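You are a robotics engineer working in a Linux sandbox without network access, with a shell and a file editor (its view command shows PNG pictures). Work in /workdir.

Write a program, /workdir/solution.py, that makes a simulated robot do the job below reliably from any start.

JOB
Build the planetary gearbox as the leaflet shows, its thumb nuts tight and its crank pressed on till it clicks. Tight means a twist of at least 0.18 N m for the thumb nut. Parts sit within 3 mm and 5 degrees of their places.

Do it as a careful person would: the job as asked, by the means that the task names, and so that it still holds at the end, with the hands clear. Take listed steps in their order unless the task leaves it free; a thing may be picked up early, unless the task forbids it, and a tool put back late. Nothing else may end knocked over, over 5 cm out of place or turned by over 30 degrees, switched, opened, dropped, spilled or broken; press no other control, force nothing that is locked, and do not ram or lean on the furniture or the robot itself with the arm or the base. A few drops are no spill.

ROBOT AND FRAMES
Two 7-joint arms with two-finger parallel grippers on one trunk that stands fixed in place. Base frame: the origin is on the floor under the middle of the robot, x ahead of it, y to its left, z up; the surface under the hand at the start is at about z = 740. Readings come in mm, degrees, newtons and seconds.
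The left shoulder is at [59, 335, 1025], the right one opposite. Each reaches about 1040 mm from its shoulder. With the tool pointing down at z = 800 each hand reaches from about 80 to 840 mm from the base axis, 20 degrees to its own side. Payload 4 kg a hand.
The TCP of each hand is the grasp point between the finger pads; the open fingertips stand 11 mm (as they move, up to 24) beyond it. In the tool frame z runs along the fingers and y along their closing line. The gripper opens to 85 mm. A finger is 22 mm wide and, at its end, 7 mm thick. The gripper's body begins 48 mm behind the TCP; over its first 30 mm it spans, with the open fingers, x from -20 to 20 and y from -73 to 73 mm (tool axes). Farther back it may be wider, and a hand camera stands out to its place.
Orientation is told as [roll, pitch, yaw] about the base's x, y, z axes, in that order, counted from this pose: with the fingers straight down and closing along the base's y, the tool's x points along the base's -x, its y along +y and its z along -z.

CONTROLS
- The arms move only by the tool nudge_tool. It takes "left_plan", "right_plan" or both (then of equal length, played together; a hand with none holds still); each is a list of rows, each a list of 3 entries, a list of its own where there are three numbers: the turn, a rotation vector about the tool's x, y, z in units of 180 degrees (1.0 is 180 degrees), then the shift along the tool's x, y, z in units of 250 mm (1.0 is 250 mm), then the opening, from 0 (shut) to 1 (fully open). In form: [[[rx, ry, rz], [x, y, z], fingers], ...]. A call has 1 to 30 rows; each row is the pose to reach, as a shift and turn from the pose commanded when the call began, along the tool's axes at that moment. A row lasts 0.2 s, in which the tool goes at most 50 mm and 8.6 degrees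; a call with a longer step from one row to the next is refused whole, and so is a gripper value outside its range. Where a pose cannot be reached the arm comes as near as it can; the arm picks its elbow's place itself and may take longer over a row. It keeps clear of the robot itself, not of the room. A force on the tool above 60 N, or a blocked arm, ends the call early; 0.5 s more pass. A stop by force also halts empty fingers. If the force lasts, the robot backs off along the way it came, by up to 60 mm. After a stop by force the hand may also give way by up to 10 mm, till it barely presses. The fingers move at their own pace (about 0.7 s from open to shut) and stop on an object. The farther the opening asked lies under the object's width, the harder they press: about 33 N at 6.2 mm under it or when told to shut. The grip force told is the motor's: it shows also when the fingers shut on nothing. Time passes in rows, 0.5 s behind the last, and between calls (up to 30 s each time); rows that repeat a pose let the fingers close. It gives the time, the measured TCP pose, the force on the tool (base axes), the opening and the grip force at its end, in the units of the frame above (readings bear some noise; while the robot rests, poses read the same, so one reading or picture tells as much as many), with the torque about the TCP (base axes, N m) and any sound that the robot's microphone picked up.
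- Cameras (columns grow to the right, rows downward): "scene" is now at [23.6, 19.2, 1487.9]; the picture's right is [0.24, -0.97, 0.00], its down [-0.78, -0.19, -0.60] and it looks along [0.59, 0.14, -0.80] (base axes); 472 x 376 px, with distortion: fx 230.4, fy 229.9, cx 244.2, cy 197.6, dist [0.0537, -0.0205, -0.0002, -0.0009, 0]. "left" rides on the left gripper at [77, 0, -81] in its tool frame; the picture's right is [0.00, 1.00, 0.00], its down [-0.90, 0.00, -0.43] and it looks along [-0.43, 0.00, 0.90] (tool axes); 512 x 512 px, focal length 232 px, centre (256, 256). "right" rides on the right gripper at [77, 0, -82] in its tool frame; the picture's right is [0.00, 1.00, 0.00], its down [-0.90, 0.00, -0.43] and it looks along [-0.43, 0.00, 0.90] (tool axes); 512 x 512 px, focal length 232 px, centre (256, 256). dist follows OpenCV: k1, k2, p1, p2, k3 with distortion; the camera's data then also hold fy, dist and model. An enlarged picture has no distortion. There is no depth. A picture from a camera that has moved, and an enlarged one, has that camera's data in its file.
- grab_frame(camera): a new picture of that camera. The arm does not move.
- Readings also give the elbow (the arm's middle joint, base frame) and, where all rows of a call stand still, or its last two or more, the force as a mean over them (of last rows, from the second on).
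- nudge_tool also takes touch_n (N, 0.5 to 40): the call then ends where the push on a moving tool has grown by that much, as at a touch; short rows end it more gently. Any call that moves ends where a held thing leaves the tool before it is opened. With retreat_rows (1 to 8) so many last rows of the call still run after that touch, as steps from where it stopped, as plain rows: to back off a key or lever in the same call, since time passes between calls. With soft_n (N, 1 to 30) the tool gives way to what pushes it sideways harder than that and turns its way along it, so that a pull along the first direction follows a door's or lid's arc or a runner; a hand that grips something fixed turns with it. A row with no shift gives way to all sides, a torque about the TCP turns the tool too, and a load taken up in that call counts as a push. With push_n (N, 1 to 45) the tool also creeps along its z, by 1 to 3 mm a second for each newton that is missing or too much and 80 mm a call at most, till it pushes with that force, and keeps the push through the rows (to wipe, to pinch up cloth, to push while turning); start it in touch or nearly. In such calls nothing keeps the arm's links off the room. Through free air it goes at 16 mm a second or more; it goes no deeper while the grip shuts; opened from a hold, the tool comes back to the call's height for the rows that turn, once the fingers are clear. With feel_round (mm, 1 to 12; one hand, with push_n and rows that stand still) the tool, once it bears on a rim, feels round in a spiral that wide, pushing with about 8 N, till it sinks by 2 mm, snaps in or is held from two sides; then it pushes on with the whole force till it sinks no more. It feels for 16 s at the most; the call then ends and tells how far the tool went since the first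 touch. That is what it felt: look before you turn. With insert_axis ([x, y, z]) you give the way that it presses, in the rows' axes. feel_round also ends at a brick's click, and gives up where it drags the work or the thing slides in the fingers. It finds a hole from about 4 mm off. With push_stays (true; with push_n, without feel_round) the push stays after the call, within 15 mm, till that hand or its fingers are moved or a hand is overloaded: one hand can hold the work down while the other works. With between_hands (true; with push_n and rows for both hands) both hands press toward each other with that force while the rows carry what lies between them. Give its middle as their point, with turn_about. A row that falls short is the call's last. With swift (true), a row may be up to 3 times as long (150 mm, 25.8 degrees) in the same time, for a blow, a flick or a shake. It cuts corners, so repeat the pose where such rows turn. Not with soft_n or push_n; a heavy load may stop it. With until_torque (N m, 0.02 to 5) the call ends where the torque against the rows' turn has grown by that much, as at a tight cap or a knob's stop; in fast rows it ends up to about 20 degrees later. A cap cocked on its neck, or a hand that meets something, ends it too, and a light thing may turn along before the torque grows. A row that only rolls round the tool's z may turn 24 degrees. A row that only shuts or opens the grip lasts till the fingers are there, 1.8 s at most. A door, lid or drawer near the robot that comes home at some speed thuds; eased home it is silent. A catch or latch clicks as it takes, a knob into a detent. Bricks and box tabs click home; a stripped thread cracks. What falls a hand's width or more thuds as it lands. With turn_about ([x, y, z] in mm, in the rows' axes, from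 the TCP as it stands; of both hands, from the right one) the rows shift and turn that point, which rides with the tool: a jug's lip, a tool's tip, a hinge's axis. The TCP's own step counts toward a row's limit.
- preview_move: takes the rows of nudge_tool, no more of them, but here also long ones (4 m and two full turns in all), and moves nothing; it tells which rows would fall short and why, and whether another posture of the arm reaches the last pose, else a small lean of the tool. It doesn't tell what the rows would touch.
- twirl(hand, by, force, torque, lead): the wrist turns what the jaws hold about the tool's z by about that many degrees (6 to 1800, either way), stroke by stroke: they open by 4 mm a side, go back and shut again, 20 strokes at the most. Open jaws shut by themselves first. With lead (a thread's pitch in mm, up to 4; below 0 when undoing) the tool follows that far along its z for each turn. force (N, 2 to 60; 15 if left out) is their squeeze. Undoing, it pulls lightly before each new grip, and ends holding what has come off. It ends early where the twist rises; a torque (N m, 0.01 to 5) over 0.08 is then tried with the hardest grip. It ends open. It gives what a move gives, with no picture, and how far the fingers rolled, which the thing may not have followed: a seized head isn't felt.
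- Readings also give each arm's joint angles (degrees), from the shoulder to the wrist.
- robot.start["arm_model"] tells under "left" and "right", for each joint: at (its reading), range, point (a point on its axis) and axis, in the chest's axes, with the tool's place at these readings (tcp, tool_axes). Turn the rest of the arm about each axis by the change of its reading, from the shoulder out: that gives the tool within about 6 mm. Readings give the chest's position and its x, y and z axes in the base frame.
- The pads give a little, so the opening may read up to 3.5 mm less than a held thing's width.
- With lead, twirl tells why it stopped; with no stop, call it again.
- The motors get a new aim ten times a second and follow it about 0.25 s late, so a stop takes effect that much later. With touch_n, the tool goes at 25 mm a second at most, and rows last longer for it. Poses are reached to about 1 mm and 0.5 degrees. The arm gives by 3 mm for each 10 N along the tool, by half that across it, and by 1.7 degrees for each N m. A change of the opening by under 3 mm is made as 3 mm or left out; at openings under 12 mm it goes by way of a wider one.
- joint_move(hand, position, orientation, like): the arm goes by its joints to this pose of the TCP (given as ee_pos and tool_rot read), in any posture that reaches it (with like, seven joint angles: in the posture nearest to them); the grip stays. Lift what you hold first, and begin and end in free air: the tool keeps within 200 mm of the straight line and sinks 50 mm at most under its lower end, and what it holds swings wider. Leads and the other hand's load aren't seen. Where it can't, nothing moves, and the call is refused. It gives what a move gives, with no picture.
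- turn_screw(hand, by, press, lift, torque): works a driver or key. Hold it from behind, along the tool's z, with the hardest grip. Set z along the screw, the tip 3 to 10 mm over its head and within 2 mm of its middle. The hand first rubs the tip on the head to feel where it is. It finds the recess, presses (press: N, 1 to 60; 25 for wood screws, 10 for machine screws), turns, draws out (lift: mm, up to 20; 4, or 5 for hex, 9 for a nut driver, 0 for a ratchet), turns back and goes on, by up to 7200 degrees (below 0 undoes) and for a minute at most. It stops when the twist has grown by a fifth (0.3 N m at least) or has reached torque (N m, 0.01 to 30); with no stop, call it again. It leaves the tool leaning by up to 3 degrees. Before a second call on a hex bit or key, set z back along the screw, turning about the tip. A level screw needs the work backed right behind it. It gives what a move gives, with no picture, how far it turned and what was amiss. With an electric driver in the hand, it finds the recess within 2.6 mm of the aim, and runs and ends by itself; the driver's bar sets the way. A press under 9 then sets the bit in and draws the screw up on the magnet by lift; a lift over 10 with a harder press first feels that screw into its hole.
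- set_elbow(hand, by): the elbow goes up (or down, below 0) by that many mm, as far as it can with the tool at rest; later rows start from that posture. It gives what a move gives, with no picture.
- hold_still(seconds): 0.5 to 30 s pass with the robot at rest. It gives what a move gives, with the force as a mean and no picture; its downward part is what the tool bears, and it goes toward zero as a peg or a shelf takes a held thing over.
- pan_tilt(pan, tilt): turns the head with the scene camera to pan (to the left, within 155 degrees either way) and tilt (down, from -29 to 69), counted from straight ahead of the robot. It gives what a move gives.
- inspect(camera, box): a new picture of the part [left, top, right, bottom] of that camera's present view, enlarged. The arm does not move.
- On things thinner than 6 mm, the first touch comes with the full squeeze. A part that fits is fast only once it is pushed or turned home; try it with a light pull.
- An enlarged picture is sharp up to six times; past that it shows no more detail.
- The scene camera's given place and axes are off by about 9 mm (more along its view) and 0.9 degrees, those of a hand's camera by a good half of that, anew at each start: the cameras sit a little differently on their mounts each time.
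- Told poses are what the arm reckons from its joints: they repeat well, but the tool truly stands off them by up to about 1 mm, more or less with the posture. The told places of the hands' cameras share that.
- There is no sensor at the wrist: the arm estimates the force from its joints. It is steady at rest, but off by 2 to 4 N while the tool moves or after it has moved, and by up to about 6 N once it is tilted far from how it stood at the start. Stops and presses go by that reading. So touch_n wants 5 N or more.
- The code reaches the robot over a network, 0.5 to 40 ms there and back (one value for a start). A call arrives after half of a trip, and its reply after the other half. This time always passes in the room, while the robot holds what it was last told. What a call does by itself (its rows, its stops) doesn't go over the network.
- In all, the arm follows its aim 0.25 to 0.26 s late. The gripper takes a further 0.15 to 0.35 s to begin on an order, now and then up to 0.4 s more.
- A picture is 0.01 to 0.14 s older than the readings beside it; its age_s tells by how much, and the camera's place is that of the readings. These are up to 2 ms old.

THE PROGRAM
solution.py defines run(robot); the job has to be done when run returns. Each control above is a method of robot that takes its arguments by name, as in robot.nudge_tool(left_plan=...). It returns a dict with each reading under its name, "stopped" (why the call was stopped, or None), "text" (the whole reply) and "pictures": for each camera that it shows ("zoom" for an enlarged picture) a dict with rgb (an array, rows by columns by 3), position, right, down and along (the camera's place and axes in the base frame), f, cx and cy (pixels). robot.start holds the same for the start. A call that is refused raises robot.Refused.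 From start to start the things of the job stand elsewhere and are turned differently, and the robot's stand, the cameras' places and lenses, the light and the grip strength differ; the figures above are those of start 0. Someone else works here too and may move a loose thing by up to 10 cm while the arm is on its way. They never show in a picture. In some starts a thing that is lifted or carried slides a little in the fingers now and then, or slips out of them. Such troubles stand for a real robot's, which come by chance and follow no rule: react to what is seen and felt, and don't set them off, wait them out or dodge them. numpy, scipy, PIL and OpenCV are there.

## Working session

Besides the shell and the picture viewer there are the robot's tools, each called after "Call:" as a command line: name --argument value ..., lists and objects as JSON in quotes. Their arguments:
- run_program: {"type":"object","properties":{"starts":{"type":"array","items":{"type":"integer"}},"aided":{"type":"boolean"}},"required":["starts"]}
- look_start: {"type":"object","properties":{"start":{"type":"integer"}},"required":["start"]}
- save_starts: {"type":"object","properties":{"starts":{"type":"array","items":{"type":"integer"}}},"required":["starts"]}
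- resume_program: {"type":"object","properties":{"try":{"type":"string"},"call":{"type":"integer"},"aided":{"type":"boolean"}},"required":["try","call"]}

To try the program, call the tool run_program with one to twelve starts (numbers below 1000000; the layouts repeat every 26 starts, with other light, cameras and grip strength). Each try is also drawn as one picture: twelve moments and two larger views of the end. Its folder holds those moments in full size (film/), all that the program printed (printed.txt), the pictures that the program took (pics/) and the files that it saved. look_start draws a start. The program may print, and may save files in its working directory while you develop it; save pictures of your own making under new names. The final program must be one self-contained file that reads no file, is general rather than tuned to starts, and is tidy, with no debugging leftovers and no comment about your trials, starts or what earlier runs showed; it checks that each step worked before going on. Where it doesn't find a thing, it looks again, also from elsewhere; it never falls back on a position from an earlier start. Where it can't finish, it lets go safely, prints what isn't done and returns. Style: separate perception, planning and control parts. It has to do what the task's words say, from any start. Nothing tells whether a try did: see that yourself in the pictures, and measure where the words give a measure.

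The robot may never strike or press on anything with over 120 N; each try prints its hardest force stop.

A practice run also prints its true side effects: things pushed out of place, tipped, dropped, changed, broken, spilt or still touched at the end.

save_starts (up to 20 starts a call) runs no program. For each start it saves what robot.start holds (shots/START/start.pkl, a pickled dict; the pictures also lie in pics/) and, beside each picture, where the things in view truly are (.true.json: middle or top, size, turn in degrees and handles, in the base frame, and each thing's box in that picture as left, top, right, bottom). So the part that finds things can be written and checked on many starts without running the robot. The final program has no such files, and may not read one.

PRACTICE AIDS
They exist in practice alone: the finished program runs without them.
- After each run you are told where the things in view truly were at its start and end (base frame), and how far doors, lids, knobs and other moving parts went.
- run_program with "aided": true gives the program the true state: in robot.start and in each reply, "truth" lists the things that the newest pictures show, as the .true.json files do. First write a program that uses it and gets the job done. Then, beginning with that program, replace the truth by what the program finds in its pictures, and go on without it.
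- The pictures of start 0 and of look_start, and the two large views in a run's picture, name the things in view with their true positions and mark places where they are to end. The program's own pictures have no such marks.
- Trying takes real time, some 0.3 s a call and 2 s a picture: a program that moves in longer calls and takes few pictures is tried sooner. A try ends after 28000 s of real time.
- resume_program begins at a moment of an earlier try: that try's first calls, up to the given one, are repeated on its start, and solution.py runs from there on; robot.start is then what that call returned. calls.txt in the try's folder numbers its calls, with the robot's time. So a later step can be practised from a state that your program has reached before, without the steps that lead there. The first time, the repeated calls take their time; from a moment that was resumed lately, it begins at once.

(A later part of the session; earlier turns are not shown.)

View /workdir/runs/036_start28/film.png

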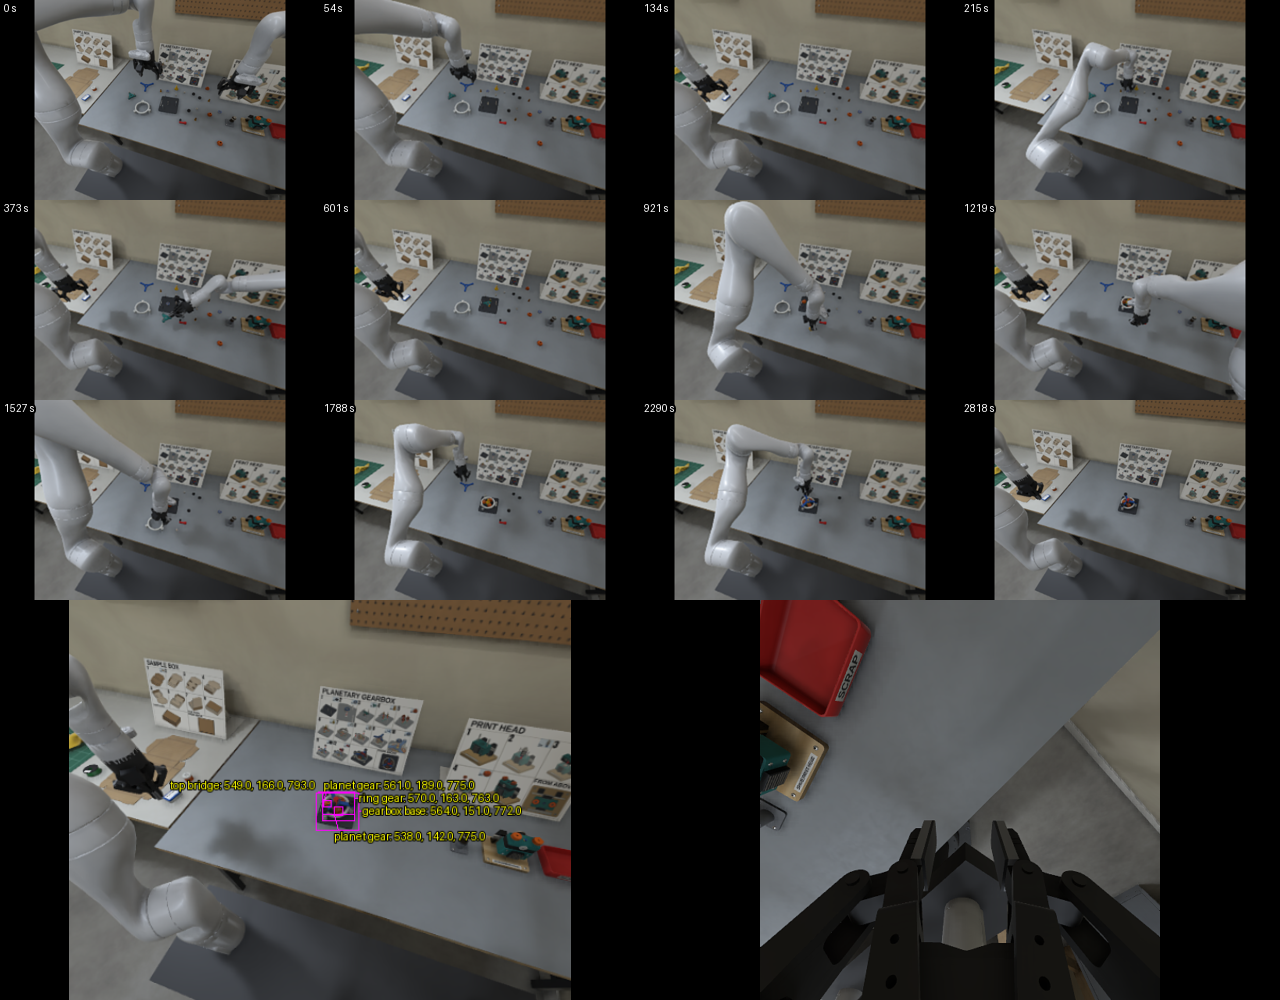

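```bash
cd /workdir && cat src/e_spot.py src/e_stray.py
```

```text
# ======================================================================================
# Perception: the table, the parts that lie on it, and what else stands there
# ======================================================================================

class Thing:
    """A part as it was last seen. Its rating tells how well it was seen."""

    def __init__(self, kind, pose, rating=1.0):
        self.kind, self.pose, self.rating = kind, pose, rating

    @property
    def solid(self):
        return self.kind.shape, self.pose

    @property
    def middle(self):
        return self.pose.apply(self.kind.shape.middle)

    @property
    def points(self):
        return self.pose.apply(self.kind.shape.points)


def disc(radius):
    return cv2.getStructuringElement(cv2.MORPH_ELLIPSE, (2 * radius + 1, 2 * radius + 1))


def grown(mask, radius):
    return cv2.dilate(mask.astype(np.uint8), disc(radius)) > 0


def opened(mask, radius):
    return cv2.morphologyEx(mask.astype(np.uint8), cv2.MORPH_OPEN, disc(radius)) > 0


def closed(mask, radius):
    return ~opened(~mask, radius)


def outline_of(picture, shape, pose):
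    """The convex outline that a shape has in a picture."""
    return cv2.convexHull(np.clip(picture.project(pose.apply(shape.points)), -2000, 2000).astype(np.float32))


def silhouette(picture, shape, pose):
    corners = np.rint(outline_of(picture, shape, pose)).astype(np.int32)
    return cv2.fillConvexPoly(np.zeros(picture.size[::-1], np.uint8), corners, 1) > 0


def finger_mask(picture):
    return np.any([silhouette(picture, *finger) for finger in finger_solids(picture.tool, picture.opening)], axis=0)


def centroid(outline):
    moments = cv2.moments(outline)
    return np.array([moments["m10"], moments["m01"]]) / max(moments["m00"], 1e-6)


def overlap(first, second):
    """The area that two convex outlines share, as a part of the area that they cover."""
    shared = cv2.intersectConvexConvex(first, second)[0]
    return max(shared, 0.0) / (cv2.contourArea(first) + cv2.contourArea(second) - shared)


def touching(mask, seeds):
    """The connected pieces of a mask that hold one of the seeds."""
    labels = cv2.connectedComponents(mask.astype(np.uint8))[1]
    return mask & np.isin(labels, labels[mask & seeds])


class Overview:
    """A picture from high above, split into the bare table and patches of the kit's colours."""

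    HUES = {"red": (-25, 14), "orange": (14, 36), "yellow": (36, 75), "teal": (140, 195), "blue": (195, 260)}

    def __init__(self, picture):
        self.picture = picture
        logs = cv2.GaussianBlur(np.log(picture.rgb + np.float32(10)), (0, 0), 1.4)
        slope = np.sqrt((cv2.Sobel(logs, -1, 1, 0) ** 2 + cv2.Sobel(logs, -1, 0, 1) ** 2).mean(2)) / 8
        flat = ~grown(slope > max(0.014, 3.2 * np.percentile(slope, 35)), 1)
        labels = cv2.connectedComponents(flat.astype(np.uint8), connectivity=4)[1]
        short_of_wall = picture.on_level(np.dstack(np.indices(flat.shape)[::-1]), TABLE_Z)[..., 0] < TABLE_FAR
        table = labels == np.bincount(labels[flat & short_of_wall], minlength=1).argmax()
        red, green, blue = np.moveaxis(logs - self.spread_out(logs, table), 2, 0)
        light = (red + green + blue) / 3
        across, up = red - (green + blue) / 2, (green - blue) * math.sqrt(0.75)
        self.tint, hue = np.hypot(across, up), np.degrees(np.arctan2(up, across))
        shade = (slope < 0.05) & (self.tint < 0.15) & (light < 0.06) & (light > -0.55)
        for _ in range(8):
            table |= grown(table, 1) & shade
        self.bare = closed(table, 2)
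        coloured = ~self.bare & (self.tint > 0.33)
        self.masks = {name: coloured & ((hue - low) % 360 < high - low) for name, (low, high) in self.HUES.items()}
        plain = ~self.bare & ~grown(opened(coloured, 1), 3)
        self.masks["white"] = opened(plain & (light > 0.13), 1)
        dark = plain & (light < -0.42)
        collars = touching(self.masks["yellow"], grown(opened(dark, 1), 5))
        black = opened(closed(dark | grown(collars, 3) & ~self.bare, 2), 3)
        handle = touching(black, grown(opened(self.masks["red"], 2), 7))
        self.masks["red"] = closed(self.masks["red"] | handle, 4)
        self.masks["black"] = black & ~handle
        islands = opened(~self.bare, 4)
        self.masks["steel"] = ~grown(~islands | touching(islands, opened(coloured, 1) | opened(black, 8)), 2)
        self.masks["grey"] = opened(~self.bare, 22)

    @staticmethod
    def spread_out(values, known):
        """A smooth field through the values that are known."""
        known = known.astype(np.float32)
        small = [cv2.resize(a, None, fx=1 / 8, fy=1 / 8, interpolation=cv2.INTER_AREA) for a in (values * known[..., None], known)]
        total, weight = [cv2.GaussianBlur(a, (0, 0), 3) + 0.01 * cv2.GaussianBlur(a, (0, 0), 15) for a in small]
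        return cv2.resize(total / (weight[..., None] + 1e-9), known.shape[::-1])

    def patches(self, colour):
        """Hulls of the patches of a colour that lie whole in the picture, with table round them."""
        mask = closed(self.masks[colour], 2) if colour in self.HUES else self.masks[colour]
        for outline in cv2.findContours(mask.astype(np.uint8), cv2.RETR_EXTERNAL, cv2.CHAIN_APPROX_NONE)[0]:
            if cv2.contourArea(outline) > 50 and self.picture.shows(outline, 2).all():
                hull = cv2.convexHull(outline.astype(np.float32))
                rim, along = sample_polygon(hull[:, 0], 3)
                columns, rows = np.clip(rim + 11 * along[:, ::-1] * [1, -1], 0, self.picture.size - 1).astype(int).T
                if self.bare[rows, columns].mean() > 0.45:
                    yield hull

    def rules_out(self, thing):
        """Whether the picture shows bare table where a thing should be."""
        pixels = self.picture.project(thing.points)
        columns, rows = np.rint(np.clip(pixels, 0, self.picture.size - 1)).astype(int).T
        return (self.picture.shows(pixels) & self.bare[rows, columns]).mean() > 0.85

    def parts(self, kinds):
        found = []
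        for colour in self.masks:
            for patch in self.patches(colour):
                guesses = [self.explain(patch, kind) for kind in kinds if colour in kind.colours]
                found += sorted(filter(None, guesses), key=lambda thing: -thing.rating)[:1]
        return found

    def likely_poses(self, patch, kind, tumble):
        """The few poses, in one way of lying, whose outlines are most like the patch."""
        picture, ranked = self.picture, []
        middle = picture.on_level(centroid(patch), TABLE_Z + kind.shape.middle[2])
        for yaw in np.arange(0, 360 if tumble % 180 else kind.period if kind.outline_turns else 1, 7.5):
            pose = kind.resting(kind.tumbled(tumble, yaw), middle)
            pose = pose.shifted(middle - picture.on_level(centroid(outline_of(picture, kind.shape, pose)), middle[2]))
            ranked.append((overlap(patch, outline_of(picture, kind.shape, pose)), yaw, pose))
        chosen = []
        for share, yaw, pose in sorted(ranked, key=lambda entry: -entry[0]):
            if share > 0.45 and all(abs(wrap(yaw - other, 360 if tumble else kind.period or 360)) > 70 for other, _ in chosen):
                chosen.append((yaw, pose))
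        return [pose for _, pose in chosen[:4]]

    def explain(self, patch, kind):
        """The part of this kind that accounts for the patch, if there is one."""
        best = Thing(kind, None, 0.3)
        for tumble in (0, *kind.tumbles):
            for pose in self.likely_poses(patch, kind, tumble):
                pose, support = settle(kind, pose, self.picture, reach=4 + kind.radius / 12, turns=8 if kind.outline_turns else 30)
                rating = support * math.sqrt(overlap(patch, outline_of(self.picture, kind.shape, pose)))
                if rating > best.rating + (0.05 if tumble else 0):
                    best = Thing(kind, pose, rating)
            if best.rating > 0.5 and kind is not CRANK:
                break
        return best if best.pose else None


def steps_within(span, step):
    return np.linspace(-span, span, 2 * math.ceil(span / step) + 1)


def settle(kind, pose, picture, reach, turns=0.0, others=()):
    """Finds a part that rests within reach (mm) and within so many degrees of a pose; also gives the share of edges found."""
    level = abs(pose.R[2, 2]) > 0.94
    period = (kind.period or 0) if level else 360
    step = max(reach / 5, 0.5)
    turn_step = np.clip(math.degrees(1.5 * step / kind.shape.radius), 2, 10)
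    pose, _ = search_pose(kind.shape, pose, picture, shift_grid(reach, step), steps_within(min(turns, period / 2), turn_step),
                          others, about=pose.apply(kind.shape.middle))
    if not level and kind.period and not kind.outline_turns:
        pose, _ = search_pose(kind.shape, pose, picture, shift_grid(step, step / 2), steps_within(kind.period / 2, 4),
                              others, axis=pose.R[:, 2])
    return fit_pose(kind.shape, pose, [picture], (3, 3, 0, 0, 0, 5 if period else 0), max(1.5 * step, 1), others)


def turned_over(kind, pose, picture, others):
    """The part's pose if it is seen to lie end for end from the given one; else None."""
    axes = kind.at_rest(pose.R @ turn((1, 0, 0), 180))
    if 180 not in kind.tumbles or axes[:, 2] @ pose.R[:, 2] > -0.85:
        return None
    other, _ = settle(kind, kind.resting(axes, pose.apply(kind.shape.middle)), picture, 6, 16, others)
    return other if Trace.evidence(kind.shape, other, picture, others) > max(Trace.evidence(kind.shape, pose, picture, others), 0) else None


def with_hexagon_right(pose, picture, others=()):
    """The sun's pose, turned on by a tooth where its hexagon says so."""
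    return max((pose, pose @ Pose.upright((0, 0, 0), 30)), key=lambda turned: Trace.evidence(SUN_HEXAGON, turned, picture, others))


def fit_held(kind, pose, picture, others=()):
    """Finds a part in the fingers, where it may have rolled, slid or swung between the pads; also gives the share of edges found."""
    tool, spin = picture.tool, 3 if kind.period else 0
    kept = fit_pose(kind.shape, pose, [picture], (0.5, 0.5, 0.1, 0.2, 0.2, spin), 1.2, others)
    if kept[1] < 0.6 and kind in (PLANET, SUN, CRANK) and pose.lean < 10:
        rolled, _ = search_pose(kind.shape, pose, picture, shift_grid(1, 0.5), steps_within(15, 1.5), others, pose.R[:, 2])
        rolled = fit_pose(kind.shape, rolled, [picture], (0.5, 0.5, 0.1, 0.2, 0.2, spin), 1.2, others)
        kept = rolled if rolled[1] > kept[1] + 0.15 else kept
    pinch = tool.apply([0, 0, fingertip(picture.opening) - 4])
    slid = pose
    for reach, step, swing, swing_step in ((9, 1.0, 24, 4), (1.5, 0.3, 3, 1)):
        shifts = shift_grid(reach, step, tool.R[:, 0], tool.R[:, 2])
        slid, _ = search_pose(kind.shape, slid, picture, shifts, steps_within(swing, swing_step), others, tool.R[:, 1], pinch)
    slid = fit_pose(kind.shape, slid, [picture], (1, 1, 1, 1.5, 1.5, spin), 1.0, others)
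    sideways = abs((slid[0].apply(pose.local(pinch)) - pinch) @ tool.R[:, 0])
    return slid if slid[1] > kept[1] + 0.07 + 0.025 * sideways else kept


def fit_on_pin(kind, seat, travel, picture, others):
    """Finds a part on the pin through its seat, at any height up to the pin's tip; also gives the share of edges found."""
    turns = steps_within(min(kind.period or 0, 30) / 2, 2)
    heights = np.arange(-1.2, travel + 2, 0.3)[:, None] * UP
    anywhere, _ = search_pose(kind.shape, seat, picture, heights, turns, others)
    seated, _ = search_pose(kind.shape, seat, picture, heights[:9], turns, others)
    spread = (0.1, 0.1, 0.3, 0.5, 0.5, 3 if kind.period else 0)
    anywhere, seated = (fit_pose(kind.shape, pose, [picture], spread, 0.8, others) for pose in (anywhere, seated))
    return anywhere if anywhere[1] > seated[1] + 0.05 else seated


def fit_carrier(shape, pose, picture, others):
    """How far the carrier, with what it bears, has turned from a pose."""
    def refined(start):
        return fit_pose(shape, start, [picture], (0, 0, 0, 0, 0, 5), 1.2, others, about=np.zeros(3))

    best, support = refined(pose)
    if support < 0.6:
        found, better = refined(search_pose(shape, pose, picture, [np.zeros(3)], steps_within(CARRIER.period / 2, 2), others)[0])
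        best = found if better > support + 0.05 else best
    return wrap(best.yaw - pose.yaw)


def fit_hexagon(sun, picture):
    """How far the sun's hexagon has turned from a pose; also gives the share of edges found."""
    pose, _ = search_pose(SUN_HEXAGON, sun, picture, shift_grid(1.2, 0.3), steps_within(SUN.period / 2, 3))
    pose, support = fit_pose(SUN_HEXAGON, pose, [picture], (0.5, 0.5, 0.3, 0, 0, 3), 0.5)
    return wrap(pose.yaw - sun.yaw), support


class ObstacleMap:
    """How high things that are not of the kit may stand over each cell of the table.

    Whatever lies on the way from a camera to a bit of bare table is free. The only tall things
    are leaflets on stands, whose fronts lean away from the robot.
    """

    CELL, CEILING, UNSEEN = 5.0, 350.0, 70.0
    FRONT_STEP, FRONT_SLOPE = 45.0, 2.2
    TABLE_EDGE = 300.0
    LOW, HIGH = np.array([150.0, -650.0]), np.array([1150.0, 800.0])

    def __init__(self):
        xs, ys = (np.arange(low, high + 1, self.CELL) for low, high in zip(self.LOW, self.HIGH))
        self.cells = np.stack(np.meshgrid(xs, ys, indexing="ij"), -1)
        self.free_from = np.full(self.cells.shape[:2], self.CEILING)
        self.seen = np.zeros(self.cells.shape[:2], bool)
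        self._room = None

    def carve(self, overview, solids):
        """Takes in a picture; the given solids are accounted for elsewhere, and count as table."""
        picture, bare = overview.picture, overview.bare.copy()
        for shape, pose in solids:
            bare |= grown(silhouette(picture, shape, pose), 7)
        taken = opened(~bare, 3)
        fingers = grown(finger_mask(picture), 12)
        for height in np.arange(0, self.CEILING - 40, 10):
            pixels = picture.project(np.dstack([self.cells, np.full(self.cells.shape[:2], TABLE_Z + height)]))
            columns, rows = np.moveaxis(np.rint(np.clip(pixels, 0, picture.size - 1)).astype(int), 2, 0)
            shown = picture.shows(pixels) & ~fingers[rows, columns]
            self.free_from = np.where(shown & ~taken[rows, columns], np.minimum(self.free_from, height), self.free_from)
            self.seen |= shown
        self._room = None

    def block(self, points):
        """Notes that something unknown was felt under these points."""
        self.free_from[self.index(points)] = self.FRONT_STEP
        self._room = None

    @property
    def heights(self):
        heights = np.where(self.seen, self.free_from, self.UNSEEN) * (self.cells[..., 0] > self.TABLE_EDGE)
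        rows = np.arange(len(heights))[:, None]
        behind_front = rows - np.maximum.accumulate(np.where((heights == 0) | ~self.seen, rows, 0), axis=0)
        return np.minimum(heights, np.maximum(self.FRONT_STEP + self.FRONT_SLOPE * self.CELL * behind_front, ~self.seen * self.UNSEEN))

    def index(self, points):
        return tuple(np.clip(np.rint((points[:, :2] - self.LOW) / self.CELL).astype(int), 0, np.subtract(self.seen.shape, 1)).T)

    def room(self, points):
        """The distance from the nearest of the points to an obstacle."""
        if self._room is None:
            filled = np.arange(0, self.CEILING, self.CELL) < self.heights[..., None]
            self._room = (ndimage.distance_transform_edt(~filled).astype(np.float32) - 0.5) * self.CELL
        places = (points - np.r_[self.LOW, TABLE_Z]).T / self.CELL
        return float(ndimage.map_coordinates(self._room, places, order=1, mode="nearest").min())

    def is_bare(self, points):
        """Whether the table was seen bare under all of the points."""
        return not self.free_from[self.index(points)].any()


def calibrate_mount(arm, sightings, height):
    """Where the camera truly sits on the hand, and the largest miss (mm) that this leaves.

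    sightings pairs tool poses with where the camera saw one fixed point, which is at the given height.
    """
    told = arm.mount

    def mount_for(x):
        return told @ Pose(x[:3], Rotation.from_rotvec(x[3:6], degrees=True).as_matrix())

    def misses(x):
        for tool, seen in sightings:
            miss = (tool @ mount_for(x)).local([x[6], x[7], height]) - seen
            ray = seen / np.linalg.norm(seen)
            yield miss - 0.93 * ray * (miss @ ray)

    start = np.r_[np.zeros(6), np.mean([(tool @ told).apply(seen) for tool, seen in sightings], axis=0)[:2]]
    best = optimize.least_squares(lambda x: np.r_[np.ravel(list(misses(x))) / 0.12, x[:3] / 5, x[3:6] / 0.8], start).x
    return mount_for(best), float(np.linalg.norm(list(misses(best)), axis=1).max())


# ======================================================================================
# Perception: a part that has fallen on or against the gearbox, and may lie there any way
# ======================================================================================

class OddEdges:
    """The edges of a picture that the known solids don't account for, as one distance map for each direction."""

    DIRECTIONS = 8

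    def __init__(self, picture, solids):
        self.picture = picture
        smooth = cv2.GaussianBlur(np.sqrt(picture.rgb + np.float32(20)), (0, 0), 1.1)
        across, down = cv2.Sobel(smooth, -1, 1, 0), cv2.Sobel(smooth, -1, 0, 1)
        slopes = np.arctan2(2 * (across * down).sum(2), (across ** 2 - down ** 2).sum(2)) / 2
        edges = cv2.Canny((across * 100).astype(np.int16), (down * 100).astype(np.int16), 60, 110, L2gradient=True) > 0
        traces = [Trace(*solid, picture, [other for other in solids if other is not solid]) for solid in solids]
        pixels, normals = np.vstack([trace.pixels for trace in traces]), np.vstack([trace.normals for trace in traces])
        edges &= ~grown(finger_mask(picture), 3)
        self.gaps = []
        for angle in np.arange(self.DIRECTIONS) * math.pi / self.DIRECTIONS:
            known = np.zeros(edges.shape, bool)
            columns, rows = np.rint(pixels[np.abs(normals @ [math.cos(angle), math.sin(angle)]) > 0.7]).astype(int).T
            known[rows, columns] = True
            odd = edges & (np.abs(np.cos(slopes - angle)) > 0.92) & ~grown(known, 3)
            gaps = cv2.distanceTransform((~odd).astype(np.uint8), cv2.DIST_L2, 3)
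            self.gaps.append(np.pad(gaps, 1, constant_values=100))
        self.gaps = np.array(self.gaps)

    def nearness(self, points, directions, width):
        """From 0 to 1, how near (within width, in mm) edge samples lie to odd edges of their direction; in the camera's frame."""
        flat = points[..., :2] / points[..., 2:]
        along = directions[..., :2] - flat * directions[..., 2:]
        way = np.rint(np.arctan2(along[..., 0], -along[..., 1]) * (self.DIRECTIONS / math.pi)).astype(int) % self.DIRECTIONS
        pixels = np.clip(flat * self.picture.f + (self.picture.centre + 1.5).astype(np.float32), 0, self.picture.size[0] + 1).astype(int)
        return np.maximum(1 - self.gaps[way, pixels[..., 1], pixels[..., 0]] * points[..., 2] / (self.picture.f * width), 0)


class StraySearch:
    """Looks for a part in any pose: many random poses each climb to where their edges match, and the best stay."""

    ROUNDS = ((7.0, 4000, 25), (4.5, 1500, 60), (2.8, 500, 150), (1.5, 200, 200))

    def __init__(self, kind, pictures, solids):
        self.kind, self.pictures, self.solids = kind, pictures, solids
        self.random = np.random.default_rng()
        self.maps = [OddEdges(picture, solids) for picture in pictures]
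        self.sides = Rotation.random(260, self.random).apply(UP).astype(np.float32)
        shape, samples = kind.shape, []
        for side in self.sides:
            points, directions = shape.edges_seen_from(shape.middle + 200 * side)
            some = np.linspace(0, len(points) - 1, 56).astype(int)
            samples.append((points[some] - shape.middle, directions[some]))
        self.points, self.directions = np.array(samples, np.float32).swapaxes(0, 1)

    def scores(self, axes, middles, width):
        total = 0
        for odd in self.maps:
            camera = odd.picture.camera
            seen_axes, seen_middles = (axes.swapaxes(1, 2) @ camera.R).astype(np.float32), camera.local(middles).astype(np.float32)
            side = ((seen_axes @ -seen_middles[..., None])[..., 0] @ self.sides.T).argmax(1)
            total += odd.nearness(self.points[side] @ seen_axes + seen_middles[:, None], self.directions[side] @ seen_axes, width).mean(1)
        return total

    def guesses(self, centre, reach, count):
        """Random poses: half of them flat on the table or the plate, and half anyhow."""
        kind, random, half = self.kind, self.random, count // 2
        lying = Rotation.from_matrix([kind.tumbled(tumble, 0) for tumble in (0, *kind.tumbles)])
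        flat = Rotation.from_euler("z", random.uniform(0, 360, (half, 1)), degrees=True) * lying[random.integers(len(lying), size=half)]
        axes = Rotation.concatenate([flat, Rotation.random(half, random)]).as_matrix()
        lowest = np.r_[random.choice([0, PLATE_TOP], half), random.uniform(0, 7, half) ** 2]
        heights = TABLE_Z + lowest - (axes[:, 2] @ (kind.shape.points[::9] - kind.shape.middle).T).min(1)
        return axes, np.c_[centre[:2] + random.uniform(-1, 1, (count, 2)) * reach, heights]

    def varied(self, axes, middles, width):
        """The poses shaken a little: each about some point of the part, or about its axis."""
        shape, random, count = self.kind.shape, self.random, len(axes)
        spread = width * random.uniform(0.1, 0.7, (count, 1))
        turns = Rotation.from_rotvec(random.normal(size=(count, 3)) * spread / shape.radius).as_matrix()
        pivots = (axes @ (random.choice(shape.points, count) - shape.middle)[..., None])[..., 0]
        shifts = random.normal(size=(count, 3)) * spread * random.uniform(0, 0.9, (count, 1))
        if self.kind.period:
            spun = random.random(count) < 0.15
            pivots[spun], shifts[spun] = -axes[spun] @ shape.middle, 0
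            turns[spun] = Rotation.from_rotvec(axes[spun, :, 2] * random.normal(0, 0.6, (spun.sum(), 1))).as_matrix()
        return turns @ axes, middles + pivots - (turns @ pivots[..., None])[..., 0] + shifts

    def candidates(self, centre, reach):
        """Unlike poses that match well, the best first."""
        batches = [self.guesses(centre, reach, 5000) for _ in range(60)]
        scores = np.concatenate([self.scores(*batch, self.ROUNDS[0][0]) for batch in batches])
        axes, middles = (np.concatenate(part) for part in zip(*batches))
        for width, keep, climbs in self.ROUNDS:
            best = np.argsort(-scores)[:keep]
            axes, middles = axes[best], middles[best]
            scores = self.scores(axes, middles, width)
            for _ in range(climbs):
                new_axes, new_middles = self.varied(axes, middles, width)
                new_scores = self.scores(new_axes, new_middles, width)
                better = new_scores > scores
                axes[better], middles[better], scores[better] = new_axes[better], new_middles[better], new_scores[better]
        best = np.argsort(-scores)
        axes, middles = axes[best], middles[best]
        chosen = []
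        for R, middle in zip(axes, middles):
            if not any(math.dist(middle, other) < 4 and R[:, 2] @ other_R[:, 2] > 0.95 for other_R, other in chosen):
                chosen.append((R, middle))
                yield Pose(middle - R @ self.kind.shape.middle, R)

    def refined(self, pose):
        """A pose fitted to the pictures, and how much they speak for it; a part neither floats nor lies within another."""
        shape = self.kind.shape
        pose, _ = fit_pose(shape, pose, self.pictures, (2, 2, 2, 5, 5, 5), 1.6, self.solids)
        points = pose.apply(shape.points)
        room = min([points[:, 2].min() - TABLE_Z] + [other.distance(at.local(points)).min() for other, at in self.solids])
        return pose, sum(Trace.evidence(shape, pose, picture, self.solids) for picture in self.pictures) if -2 < room < 3.5 else 0.0

    def find(self, centre, reach):
        """The part, within reach (mm) of a point, or None. Either end of a bearing or a spacer may count as its top."""
        poses = itertools.islice(self.candidates(centre, reach), 12)
        pose, evidence = max(map(self.refined, poses), key=lambda found: found[1])
        if self.kind in (BEARING, SPACER) and pose.lean > 90:
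            pose = pose @ Pose(UP * self.kind.height, turn((1, 0, 0), 180))
        return Thing(self.kind, pose) if evidence > 70 else None
```

```bash
cd /workdir && cat src/f_plan.py
```

```text
# ======================================================================================
# Planning: what lies where, what an arm can reach, grasps and routes
# ======================================================================================

UPPER_ARM, FOREARM = 420.7, 314.4
CRUISE_Z = TABLE_Z + 86.0
ROOM_ENOUGH = 7.0
EASY_REACH, LONGEST_PULL = 688.0, 42.0
TOPPLES = 35.0


def elbow_and_wrist(shoulder, tool):
    """Where the arm's joints are for a tool pose, with the elbow up."""
    wrist = tool.apply([0, 0, -WRIST_LENGTH])
    stretch = float(np.linalg.norm(wrist - shoulder))
    along = (wrist - shoulder) / stretch
    upward = UP - along * along[2]
    ahead = (UPPER_ARM ** 2 - FOREARM ** 2 + stretch ** 2) / (2 * stretch)
    return shoulder + along * ahead + upward / np.linalg.norm(upward) * math.sqrt(max(UPPER_ARM ** 2 - ahead ** 2, 0)), wrist


def wrist_state(shoulder, tool):
    """The wrist's distance from the shoulder, its bend, and its roll from mid-range."""
    elbow, wrist = elbow_and_wrist(shoulder, tool)
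    forearm = (wrist - elbow) @ tool.R
    return math.dist(wrist, shoulder), math.degrees(math.atan2(math.hypot(*forearm[:2]), forearm[2])), bearing_of(forearm)


def reaches(arm, tool, slack=0.0):
    """Whether an arm reaches a pose with ease, and clear of the trunk and the other arm."""
    stretch, bend, roll = wrist_state(arm.shoulder, tool)
    elbow, wrist = elbow_and_wrist(arm.shoulder, tool)
    return 290 - 2 * slack <= stretch <= 724 + slack and 15 - slack / 2 <= bend <= 110 + slack and abs(roll) <= 152 + slack \
        and math.hypot(*elbow[:2]) > 190 - 3 * slack and wrist[1] * np.sign(arm.shoulder[1]) > -170 - 5 * slack \
        and not any(math.dist(tool.p, missed.p) < 40 and angle_between(tool.R, missed.R) < 25 for missed in arm.missed)


def can_follow(arm, way):
    """Whether all of a way is in reach, with no flip of the wrist."""
    rolls = [wrist_state(arm.shoulder, pose)[2] for pose in way]
    return all(reaches(arm, pose, slack=8) for pose in way) and np.abs(np.diff(rolls)).max(initial=0) < 25


def straight_way(arm, start, goal, step=44.0, turn_step=7.5):
    """Poses on the straight way to a goal, rolling the wrist through the middle of its range."""
    (facing, tilt), (end_facing, end_tilt) = split_attitude(start.R), split_attitude(goal.R)
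    swing = wrap(end_facing - facing)
    roll = wrist_state(arm.shoulder, goal)[2] - wrist_state(arm.shoulder, start)[2]
    swing += 360 * round((roll - swing) / 360)
    count = math.ceil(max(np.linalg.norm(goal.p - start.p) / step, math.hypot(swing, *(end_tilt - tilt)) / turn_step, 1))
    return [Pose(start.p + share * (goal.p - start.p), attitude(facing + share * swing, tilt + share * (end_tilt - tilt)))
            for share in np.arange(1, count + 1) / count]


class Gearbox(Thing):
    """The base with the parts that are on it so far; their poses are in the base's frame."""

    def __init__(self, pose):
        self.fitted, self.tightened = {}, set()
        super().__init__(self.as_kind(), pose)

    def as_kind(self):
        members = [(BASE.shape, Pose())] + [thing.solid for thing in self.fitted.values()]
        return Kind("gearbox", Group(members), "grey", 360, BASE.grips)

    def put(self, step, pose):
        self.fitted[step] = Thing(step.kind, pose)
        self.kind = self.as_kind()

    def has_done(self, step):
        return step in (self.tightened if step.kind is NUT else self.fitted)

    def take_off(self, step):
        pose = self.fitted.pop(step).pose
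        self.kind = self.as_kind()
        return pose

    def turn_of(self, kind):
        """How far the carrier or the sun stands turned from how the leaflet shows it."""
        return next((wrap(thing.pose.yaw, kind.period) for thing in self.parts(kind)), 0.0)

    def seat_for(self, step):
        """Where a step's part belongs, as the carrier and the gears stand now."""
        seat, carrier = step.seat, self.turn_of(CARRIER)
        if step.kind in (BUSH, PLANET):
            seat = Pose.upright(turn(UP, carrier) @ seat.p, seat.yaw - 2 * carrier)
        elif step.kind is SUN:
            strays = [wrap(thing.pose.yaw - fitted.seat.yaw + 2 * carrier, PLANET.period)
                      for fitted, thing in self.fitted.items() if thing.kind is PLANET]
            seat = Pose.upright(seat.p, 4 * carrier - np.mean(strays))
        elif step.kind is CRANK:
            seat = Pose.upright(seat.p, 4 * carrier + wrap(self.turn_of(SUN) - 4 * carrier, SUN.period))
        return self.pose @ seat

    def refit(self, picture, others):
        """Sees where the gearbox stands and how its carrier is turned; False if it isn't there."""
        shape = self.kind.shape
        for reach, turns, enough in ((4, 1.5, 0.52), (14, 7.5, 0.46)):
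            pose, _ = search_pose(shape, self.pose, picture, shift_grid(reach, 0.6 + reach / 20), steps_within(turns, 1.5), others)
            pose, support = fit_pose(shape, pose, [picture], (2, 2, 1, 0.15, 0.15, 2), 1.2, others, about=UP * 40)
            if support > enough:
                self.pose = Pose.upright(pose.apply(UP * 40) - UP * 40, pose.yaw)
                turning = self.parts(CARRIER, BUSH, PLANET)
                if turning:
                    still = [(thing.kind.shape, pose @ thing.pose) for thing in self.fitted.values() if thing not in turning]
                    group, cover = Group(thing.solid for thing in turning), [(BASE.shape, pose), *still, *others]
                    self.turn_parts(turning, fit_carrier(group, pose, picture, cover))
                return True
        return False

    def parts(self, *kinds):
        return [thing for thing in self.fitted.values() if thing.kind in kinds]

    def turn_parts(self, things, angle):
        """Notes that some parts have turned about the shaft."""
        for thing in things:
            thing.pose = Pose.upright((0, 0, 0), angle) @ thing.pose
        self.kind = self.as_kind()

    def crank(self, angle):
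        """Notes that the sun has been turned; the planets roll round it in the ring."""
        for planet in self.parts(PLANET):
            planet.pose = planet.pose.turned(turn(UP, -0.75 * angle))
        self.turn_parts(self.parts(CARRIER, BUSH, PLANET), angle / 4)
        self.turn_parts(self.parts(SUN), angle)


class Bench:
    """All that is known of the table: loose parts, the gearbox and the obstacles."""

    def __init__(self):
        self.things, self.gearbox, self.obstacles = [], None, ObstacleMap()

    @property
    def everything(self):
        return self.things + [self.gearbox] * (self.gearbox is not None)

    def take_in(self, overviews):
        """Adds what the pictures show. Of two sightings of one place, the better one stands."""
        kinds = [self.gearbox.kind if kind is BASE and self.gearbox else kind for kind in KINDS]
        sightings = sorted((thing for view in overviews for thing in view.parts(kinds)), key=lambda thing: -thing.rating)
        kept = []
        for thing in sightings:
            if not any(self.same_place(thing, other) for other in kept) \
                    and (thing.rating > 0.6 or not any(view.rules_out(thing) for view in overviews)):
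                kept.append(thing)
        bases = [thing for thing in kept if thing.kind.colours == BASE.colours and thing.rating > 0.5]
        if bases:
            self.gearbox = self.gearbox or Gearbox(bases[0].pose)
            self.gearbox.pose = bases[0].pose
        loose = [thing for thing in kept if thing.kind.colours != BASE.colours and not self.is_on_base(thing.middle)]
        self.things = loose + [old for old in self.things if not any(self.same_place(old, thing) for thing in loose)
                               and not any(view.rules_out(old) for view in overviews)]
        for view in overviews:
            self.obstacles.carve(view, [thing.solid for thing in self.everything if thing.rating > 0.5])

    @staticmethod
    def same_place(first, second):
        return level_distance(first.middle, second.middle) < 0.6 * (first.kind.radius + second.kind.radius) \
            if first.kind is second.kind else level_distance(first.middle, second.middle) < 12

    def is_on_base(self, point):
        return self.gearbox is not None and BASE.shape.distance(self.gearbox.pose.local([[*point[:2], TABLE_Z + 5]]))[0] < 0

    def strays(self, kind):
        """The loose parts of a kind that lie on or against the gearbox."""
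        shape, pose = self.gearbox.solid
        return [thing for thing in self.things if thing.kind is kind and shape.distance(pose.local(thing.points)).min() < 5]

    def loose(self, kind):
        """The best seen parts of a kind, as many as are still to be fitted."""
        return sorted((thing for thing in self.things if thing.kind is kind), key=lambda thing: -thing.rating)[:self.needed(kind)]

    def needed(self, kind):
        return sum(step.kind is kind and step not in self.gearbox.fitted for step in LEAFLET)

    def lacks(self, kind):
        return sum(thing.rating > 0.45 for thing in self.loose(kind)) < self.needed(kind)

    def holding_only(self, thing):
        """The bench as it would be with just one loose part on it."""
        bench = copy.copy(self)
        bench.things = [thing]
        return bench

    def room(self, points, without=None):
        """The distance from the points to all but the table top and one thing, up to what is enough."""
        room = min(self.obstacles.room(points) - 2, ROOM_ENOUGH)
        for thing in self.everything:
            shape = thing.kind.shape
            near = points[((points - thing.middle) ** 2).sum(1) < (shape.radius + ROOM_ENOUGH) ** 2]
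            if thing is not without and len(near):
                room = min(room, float(shape.distance(thing.pose.local(near)).min()))
        return room

    def room_for_hand(self, tools, opening, without=None):
        fingers, body = hand_points(round(opening))
        body = np.vstack([tool.apply(body) for tool in tools])
        points = np.vstack([body] + [tool.apply(fingers) for tool in tools])
        return min(self.room(points[points[:, 2] < TABLE_Z + ObstacleMap.CEILING], without), body[:, 2].min() - TABLE_Z - 6)


class Grasp:
    """The tool's pose in a part's frame, and the width between the fingers.

    A snug grasp opens the fingers no more than need be, and lets them brush past the things beside the part.
    """

    def __init__(self, tool, width, merit=0.0, snug=False):
        self.tool, self.width, self.merit = tool, width, merit
        self.opening, self.release, self.room_needed = width + (5 if snug else 12), width + 7, -1.5 if snug else 1.2


def closing_lines(grip, pose, spacing):
    """The lines, level or sloping a little, along which the fingers can close on a grip."""
    if grip.closing is None:
        first = 7.5 if abs(pose.R[2, 2]) > 0.985 else bearing_of(pose.R[2]) + 90
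        lines = [heading(first + angle) for angle in np.arange(0, 360, spacing)]
    else:
        lines = [grip.closing, -grip.closing]
    return [pose.R @ line for line in lines if abs(pose.R[2] @ line) < 0.6]


def fits_round(kind, tool, width, taken, set_down):
    """Whether the fingers keep off the rest of a part and off the table; the part may be let go from a little above it."""
    fingers = tool.apply(hand_points(round(width + 2))[0])
    at_first, at_last = ((fingers @ pose.R[2]).min() - (kind.shape.points @ pose.R[2]).min() for pose in (taken, set_down))
    return at_first > 1.3 and at_last > -4.2 and kind.shape.distance(fingers).min() > 0.3


def grasps_of(thing, grips, tilt=0.0, tumble=0.0, spacing=15.0, snug=False):
    """For each closing line the deepest grasp, or all that are snug. Deep, narrow and level grasps have more merit.

    The hand is tilted about that line, and may then tumble the part about it.
    """
    to_part, at_rest = thing.pose.inverse(), Pose(R=thing.kind.at_rest(thing.pose.R))
    for grip in grips:
        holds = itertools.product(np.linspace(grip.depth, 2.2, 4), steps_within(7.5, 2.5) if tilt else [0])
        holds = sorted(itertools.product((grip.depth, 2.5, 1), (0, -8, 8)) if snug else holds, key=lambda hold: abs(hold[1]) / 3 - hold[0])
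        for line in closing_lines(grip, thing.pose, spacing):
            along = turn(line, tilt) @ (line * line[2] - UP) / math.sqrt(1 - line[2] ** 2)
            axes = np.array([np.cross(line, along), line, along]).T
            set_down = thing.pose.turned(turn(line, tumble)) if tumble else at_rest
            for depth, offset in holds:
                tool = to_part @ Pose(thing.pose.apply(grip.point) - axes @ [offset, 0, fingertip(grip.width) - depth], axes)
                if fits_round(thing.kind, tool, grip.width, thing.pose, set_down):
                    yield Grasp(tool, grip.width, depth / 5 - grip.width / 50 - 6 * abs(line[2]), snug)
                    if not snug:
                        break


def hover_for(tool, lowest):
    """The pose over a tool pose at which a point now at the given height is at cruising height."""
    return tool.raised(max(CRUISE_Z - lowest, 25.0))


def room_to_come(bench, arm, grasp, pose, kind, opening, without=None):
    """The room that the hand has on its way down to a part in a pose; below zero if it is out of reach."""
    tool = pose @ grasp.tool
    if not (reaches(arm, tool) and reaches(arm, hover_for(tool, pose.apply(kind.shape.points)[:, 2].min()))):
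        return -math.inf
    return bench.room_for_hand([tool], opening, without)


def comfort(arm, tool):
    """A small penalty for a wrist that is rolled far."""
    return abs(wrist_state(arm.shoulder, tool)[2]) / 200


def like_poses(kind, pose):
    """The poses in which a part looks the same."""
    return [pose @ Pose.upright((0, 0, 0), angle) for angle in np.arange(0, 360, kind.period or 15)]


def nearest_like(kind, pose, yaw):
    """The pose in which a part looks the same and which is turned most nearly to a yaw."""
    return Pose.upright(pose.p, yaw + (wrap(pose.yaw - yaw, kind.period) if kind.period else 0))


def best_seating(bench, arm, grasp, step, seat):
    """Of the like poses on a seat, the one that leaves the hand most room; and that room."""
    ranked = []
    for pose in like_poses(step.kind, seat):
        tool = pose.raised(step.short) @ grasp.tool
        if reaches(arm, tool) and reaches(arm, hover_for(tool, pose.p[2] + step.short)):
            room = bench.room_for_hand([tool], grasp.release)
            ranked.append((room - comfort(arm, tool), room, pose))
    _, room, pose = max(ranked, key=lambda entry: entry[0], default=(0, -math.inf, seat))
    return pose, room


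def plan_direct(bench, arm, thing, step):
    """A grasp from straight above with which a standing part can be taken and seated, or None."""
    if thing.pose.lean > 10:
        return None
    kind, ranked, at_seat = thing.kind, [], {}
    for score, grasp in ranked_grasps(bench, arm, thing, grasps_of(thing, kind.grips)):
        alike = grasp if kind.outline_turns else round(bearing_of(grasp.tool.R[:, 1]) % (kind.period or 15))
        if alike not in at_seat:
            at_seat[alike] = best_seating(bench, arm, grasp, step, bench.gearbox.seat_for(step))[1]
        if at_seat[alike] > -5:
            ranked.append((score + 2 * at_seat[alike], grasp))
    return max(ranked, key=lambda entry: entry[0])[1] if ranked else None


def free_spots(bench, thing, near):
    """Spots of bare table with room for a part and the fingers, beginning near a point."""
    spots = [(x, y) for x in range(330, 660, 40) for y in range(-240, 560, 40)]
    reach = thing.kind.shape.radius + 32
    patch = np.c_[np.vstack([circle(r, count=24) for r in np.linspace(4, reach, 6)]), np.full(144, TABLE_Z + 5)]
    for spot in sorted(spots, key=lambda spot: level_distance(spot, near)):
        points = patch + [*spot, 0]
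        if bench.obstacles.is_bare(points) and bench.room(points, without=thing) > 5:
            yield spot


def plan_setting_down(bench, arm, thing, grasp, axes, near, will_do=lambda pose: True):
    """A free pose with these axes, turned any way about the vertical, that the hand can bring a part to; or None."""
    def cost(pose):
        _, bend, roll = wrist_state(arm.shoulder, pose @ grasp.tool)
        return level_distance(pose.p, near) / 200 + (roll / 130) ** 4 + (bend / 90) ** 4

    spots = list(itertools.islice(free_spots(bench, thing, near), 60))
    turned = [thing.kind.resting(turn(UP, yaw) @ axes, (0, 0)) for yaw in range(0, 360, 30)]
    for pose in sorted((pose.shifted([*spot, 0]) for spot in spots for pose in turned), key=cost):
        if room_to_come(bench, arm, grasp, pose, thing.kind, grasp.opening, without=thing) > 5 and will_do(pose):
            return pose
    return None


def ranked_grasps(bench, arm, thing, grasps):
    rooms = [(room_to_come(bench, arm, grasp, thing.pose, thing.kind, grasp.opening, without=thing), grasp) for grasp in grasps]
    scores = [(room + grasp.merit - comfort(arm, thing.pose @ grasp.tool), grasp) for room, grasp in rooms if room >= grasp.room_needed]
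    return sorted(scores, key=lambda entry: -entry[0])


def righting_grasps(thing):
    """Grasps that turn a lying part up to stand, or an upturned one onto its side, each with the axes that it then has.

    The hand can do little more than a quarter turn; from there a part drops onto its foot by itself.
    """
    lean, grips, found = thing.pose.lean, thing.kind.grips + thing.kind.spare_grips, {}
    turn_by = min(lean, 95) if lean < 165 else 180 - abs(next(iter(thing.kind.tumbles), 90))
    for share, sign in itertools.product((0.5, 0.42, 0.58), (1, -1)):
        for grasp in grasps_of(thing, grips, -sign * share * turn_by, sign * turn_by, spacing=30):
            axes = turn((thing.pose @ grasp.tool).R[:, 1], sign * turn_by) @ thing.pose.R
            if abs(Pose(R=axes).lean - (lean - turn_by)) < 12:
                found[grasp] = upright_axes(axes) if Pose(R=axes).lean < 10 else axes
    return found


def handiness(bench, arms, kind, axes):
    """The test of whether a part that lies as the axes tell, turned any way, is handy in a pose.

    A lying part is handy if an arm can right it, a standing one if the first arm reaches it from straight above.
    The crank has but one way to sit, so the wrist has to be free to take it from either side.
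    """
    thing = Thing(kind, Pose(R=axes))
    if thing.pose.lean > TOPPLES:
        grasps = righting_grasps(thing)
        return lambda pose: any(room_to_come(bench, arm, grasp, pose, kind, grasp.opening) > 3 for arm in arms for grasp in grasps)
    grasps = list(grasps_of(thing, CRANK.grips)) if kind is CRANK else []
    return lambda pose: level_distance(pose.apply(kind.shape.middle), arms[0].shoulder) + kind.radius < EASY_REACH \
        and all(comfort(arms[0], pose @ grasp.tool) < 0.68 for grasp in grasps)


def plan_righting(bench, arms, thing, near):
    """An arm, a grasp and a free pose that bring a lying part nearer to standing; or None."""
    grasps = righting_grasps(thing)
    for arm in arms:
        for _, grasp in ranked_grasps(bench, arm, thing, grasps)[:5]:
            axes = grasps[grasp]
            pose = plan_setting_down(bench, arm, thing, grasp, axes, near, handiness(bench, arms, thing.kind, axes))
            if pose:
                return arm, grasp, pose
    return None


def fetching_grasps(bench, arms, thing, snug=False):
    """Arms with grasps that lift a part as it lies, the best first; the hand is tilted no more than need be."""
    options, grips = [], thing.kind.grips + thing.kind.spare_grips
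    for tilt, spacing in ((0, 15), (24, 15)) if snug else ((0, 15), (12, 15), (24, 7.5), (33, 3.75), (39, 3.75), (45, 3.75)):
        grasps = [grasp for sign in {tilt, -tilt} for grasp in grasps_of(thing, grips, sign, spacing=spacing, snug=snug)]
        for arm in arms:
            options += [(room - tilt / 12, arm, grasp) for room, grasp in ranked_grasps(bench, arm, thing, grasps)[:4]]
        if options and max(option[0] for option in options) > ROOM_ENOUGH - 2 - tilt / 12:
            break
    return [(arm, grasp) for _, arm, grasp in sorted(options, key=lambda option: -option[0])]


def plan_fetching(bench, arms, thing, near, away_from=None, snug=False):
    """An arm, a grasp and a free pose that bring a part, as it lies, to where it is handy; or None."""
    axes = thing.kind.at_rest(thing.pose.R)
    is_handy = handiness(bench, arms, thing.kind, axes)

    def will_do(pose):
        return (away_from is None or level_distance(pose.p, away_from.middle) > 110) and is_handy(pose)

    for arm, grasp in fetching_grasps(bench, arms, thing, snug)[:8]:
        pose = plan_setting_down(bench, arm, thing, grasp, axes, near, will_do)
        if pose:
            return arm, grasp, pose
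    return None


def parts_in_way(bench, arms, thing):
    """The loose parts that keep the hands from a part."""
    for arm, grasp in fetching_grasps(bench.holding_only(thing), arms, thing)[:3]:
        for other in bench.things:
            if other is not thing and room_to_come(bench.holding_only(other), arm, grasp, thing.pose, thing.kind, grasp.opening) < grasp.room_needed:
                yield other


def plan_pull(bench, arm):
    """A short slide of the base that brings its posts into easy reach, and the parts in its way; or None if they are."""
    base = bench.gearbox.pose
    excess = max(level_distance(base.apply([*at, 0]), arm.shoulder) for at in around(POST_CIRCLE, POST_ANGLES)) - EASY_REACH
    if excess < 12:
        return None
    options = []
    for swing in (0, -15, 15, -30, 30):
        shift = heading(bearing_of(arm.shoulder - base.p) + swing) * min(excess / math.cos(math.radians(swing)), LONGEST_PULL)
        in_way = [thing for thing in bench.things
                  if min(BASE.shape.distance(base.shifted(shift * share).local(thing.points)).min() for share in (0.5, 1)) < 8]
        options.append((shift, in_way))
    return min(options, key=lambda option: len(option[1]))


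def plan_route(bench, arm, goal):
    """Poses that lead to a goal over or round all that is known. A loaded hand goes gently."""
    def drawn_in(pose, back, rise, sideways):
        inward = (arm.shoulder - pose.p) * [1, sideways, 0]
        spare = max(level_distance(pose.p, arm.shoulder) - 380, 0)
        return pose.shifted(inward / np.linalg.norm(inward) * min(back, spare) + UP * rise)

    def straightened(pose):
        return Pose(pose.p, attitude(wrist_state(arm.shoulder, pose)[2] - wrist_state(arm.shoulder, Pose(pose.p, attitude(0)))[2]))

    def candidates():
        yield []
        for detour in ((30, 45, 1), (120, 45, 1), (120, 45, 0), (220, 90, 1), (220, 90, 0)):
            first, last = drawn_in(arm.pose, *detour), drawn_in(goal, *detour)
            yield [first, last]
            if min(first.lean, last.lean) < 170:
                yield [first, straightened(first), straightened(last), last]
                yield [first, straightened(Pose((first.p + last.p) / 2, first.R)), last]

    best, step = None, 18.0 if arm.load else 44.0
    for stops in candidates():
        stops = [arm.pose, *stops, goal]
        way = [pose for start, end in zip(stops, stops[1:]) for pose in straight_way(arm, start, end, step)]
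        room = bench.room_for_hand(way, arm.opening)
        if arm.load:
            room = min(room, bench.room(np.vstack([pose.apply(arm.load.points[::7]) for pose in way])))
        merit = room - 4 * (not can_follow(arm, way))
        if merit > 4:
            return way
        if best is None or merit > best[0] + 0.5:
            best = merit, way
    return best[1]


def camera_over(arm, point, axes, height, offset=(0.0, 0.0)):
    """The tool pose that holds the camera at a height over a point, offset along the tool's x and y."""
    return Pose(np.asarray(point, float) + UP * height + axes[:, :2] @ offset * [1, 1, 0] - axes @ arm.mount.p, axes)


def plan_view(bench, arm, point, height):
    """A pose from which the camera sees a point from above, or None."""
    outward = bearing_of(point - arm.shoulder)
    for tilt, back in ((15, 0), (5, 0), (25, 0), (25, 70), (40, 40), (40, 130), (45, 220)):
        for facing in (0.0, outward):
            tool = camera_over(arm, point, attitude(facing, tilt_toward(facing, tilt)), height, (-back, 0))
            if reaches(arm, tool) and bench.room_for_hand([tool], arm.FULL_OPENING) > 5:
                return tool
    return None


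def plan_close_views(bench, arm, point, height=40.0):
    """Poses from which an empty hand sees a point of the gearbox from three sides."""
    outward = bearing_of(point - arm.shoulder)
    tools = [Pose([*point[:2], CRUISE_Z + height], attitude(outward + swing)) for swing in (0, 110, -110)]
    return [tool for tool in tools if reaches(arm, tool) and bench.room_for_hand([tool], arm.opening) > 5]


def plan_calibration(bench, arm):
    """Standing parts, each with poses from which to see it from many sides; round parts come first."""
    views = ((0, 200, 0, 0), (0, 190, 130, 0), (0, 320, 10, 110), (-115, 200, 20, -70), (-115, 190, 120, 0),
             (115, 200, 20, 70), (115, 190, 120, 0))
    order = (BEARING, PLANET, BUSH, SPACER, NUT, SUN, CARRIER, BRIDGE, RING)
    standing = [thing for thing in bench.things if thing.kind in order and thing.pose.lean < 5 and thing.rating > 0.45]
    for thing in sorted(standing, key=lambda thing: 60 * order.index(thing.kind) + level_distance(thing.middle, arm.shoulder)):
        outward = bearing_of(thing.middle - arm.shoulder)
        tools = [camera_over(arm, thing.pose.p, attitude(outward + swing), height, offset) for swing, height, *offset in views]
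        if all(reaches(arm, tool) for tool in tools) and bench.room_for_hand(tools, arm.FULL_OPENING) > 5:
            yield thing, tools
```

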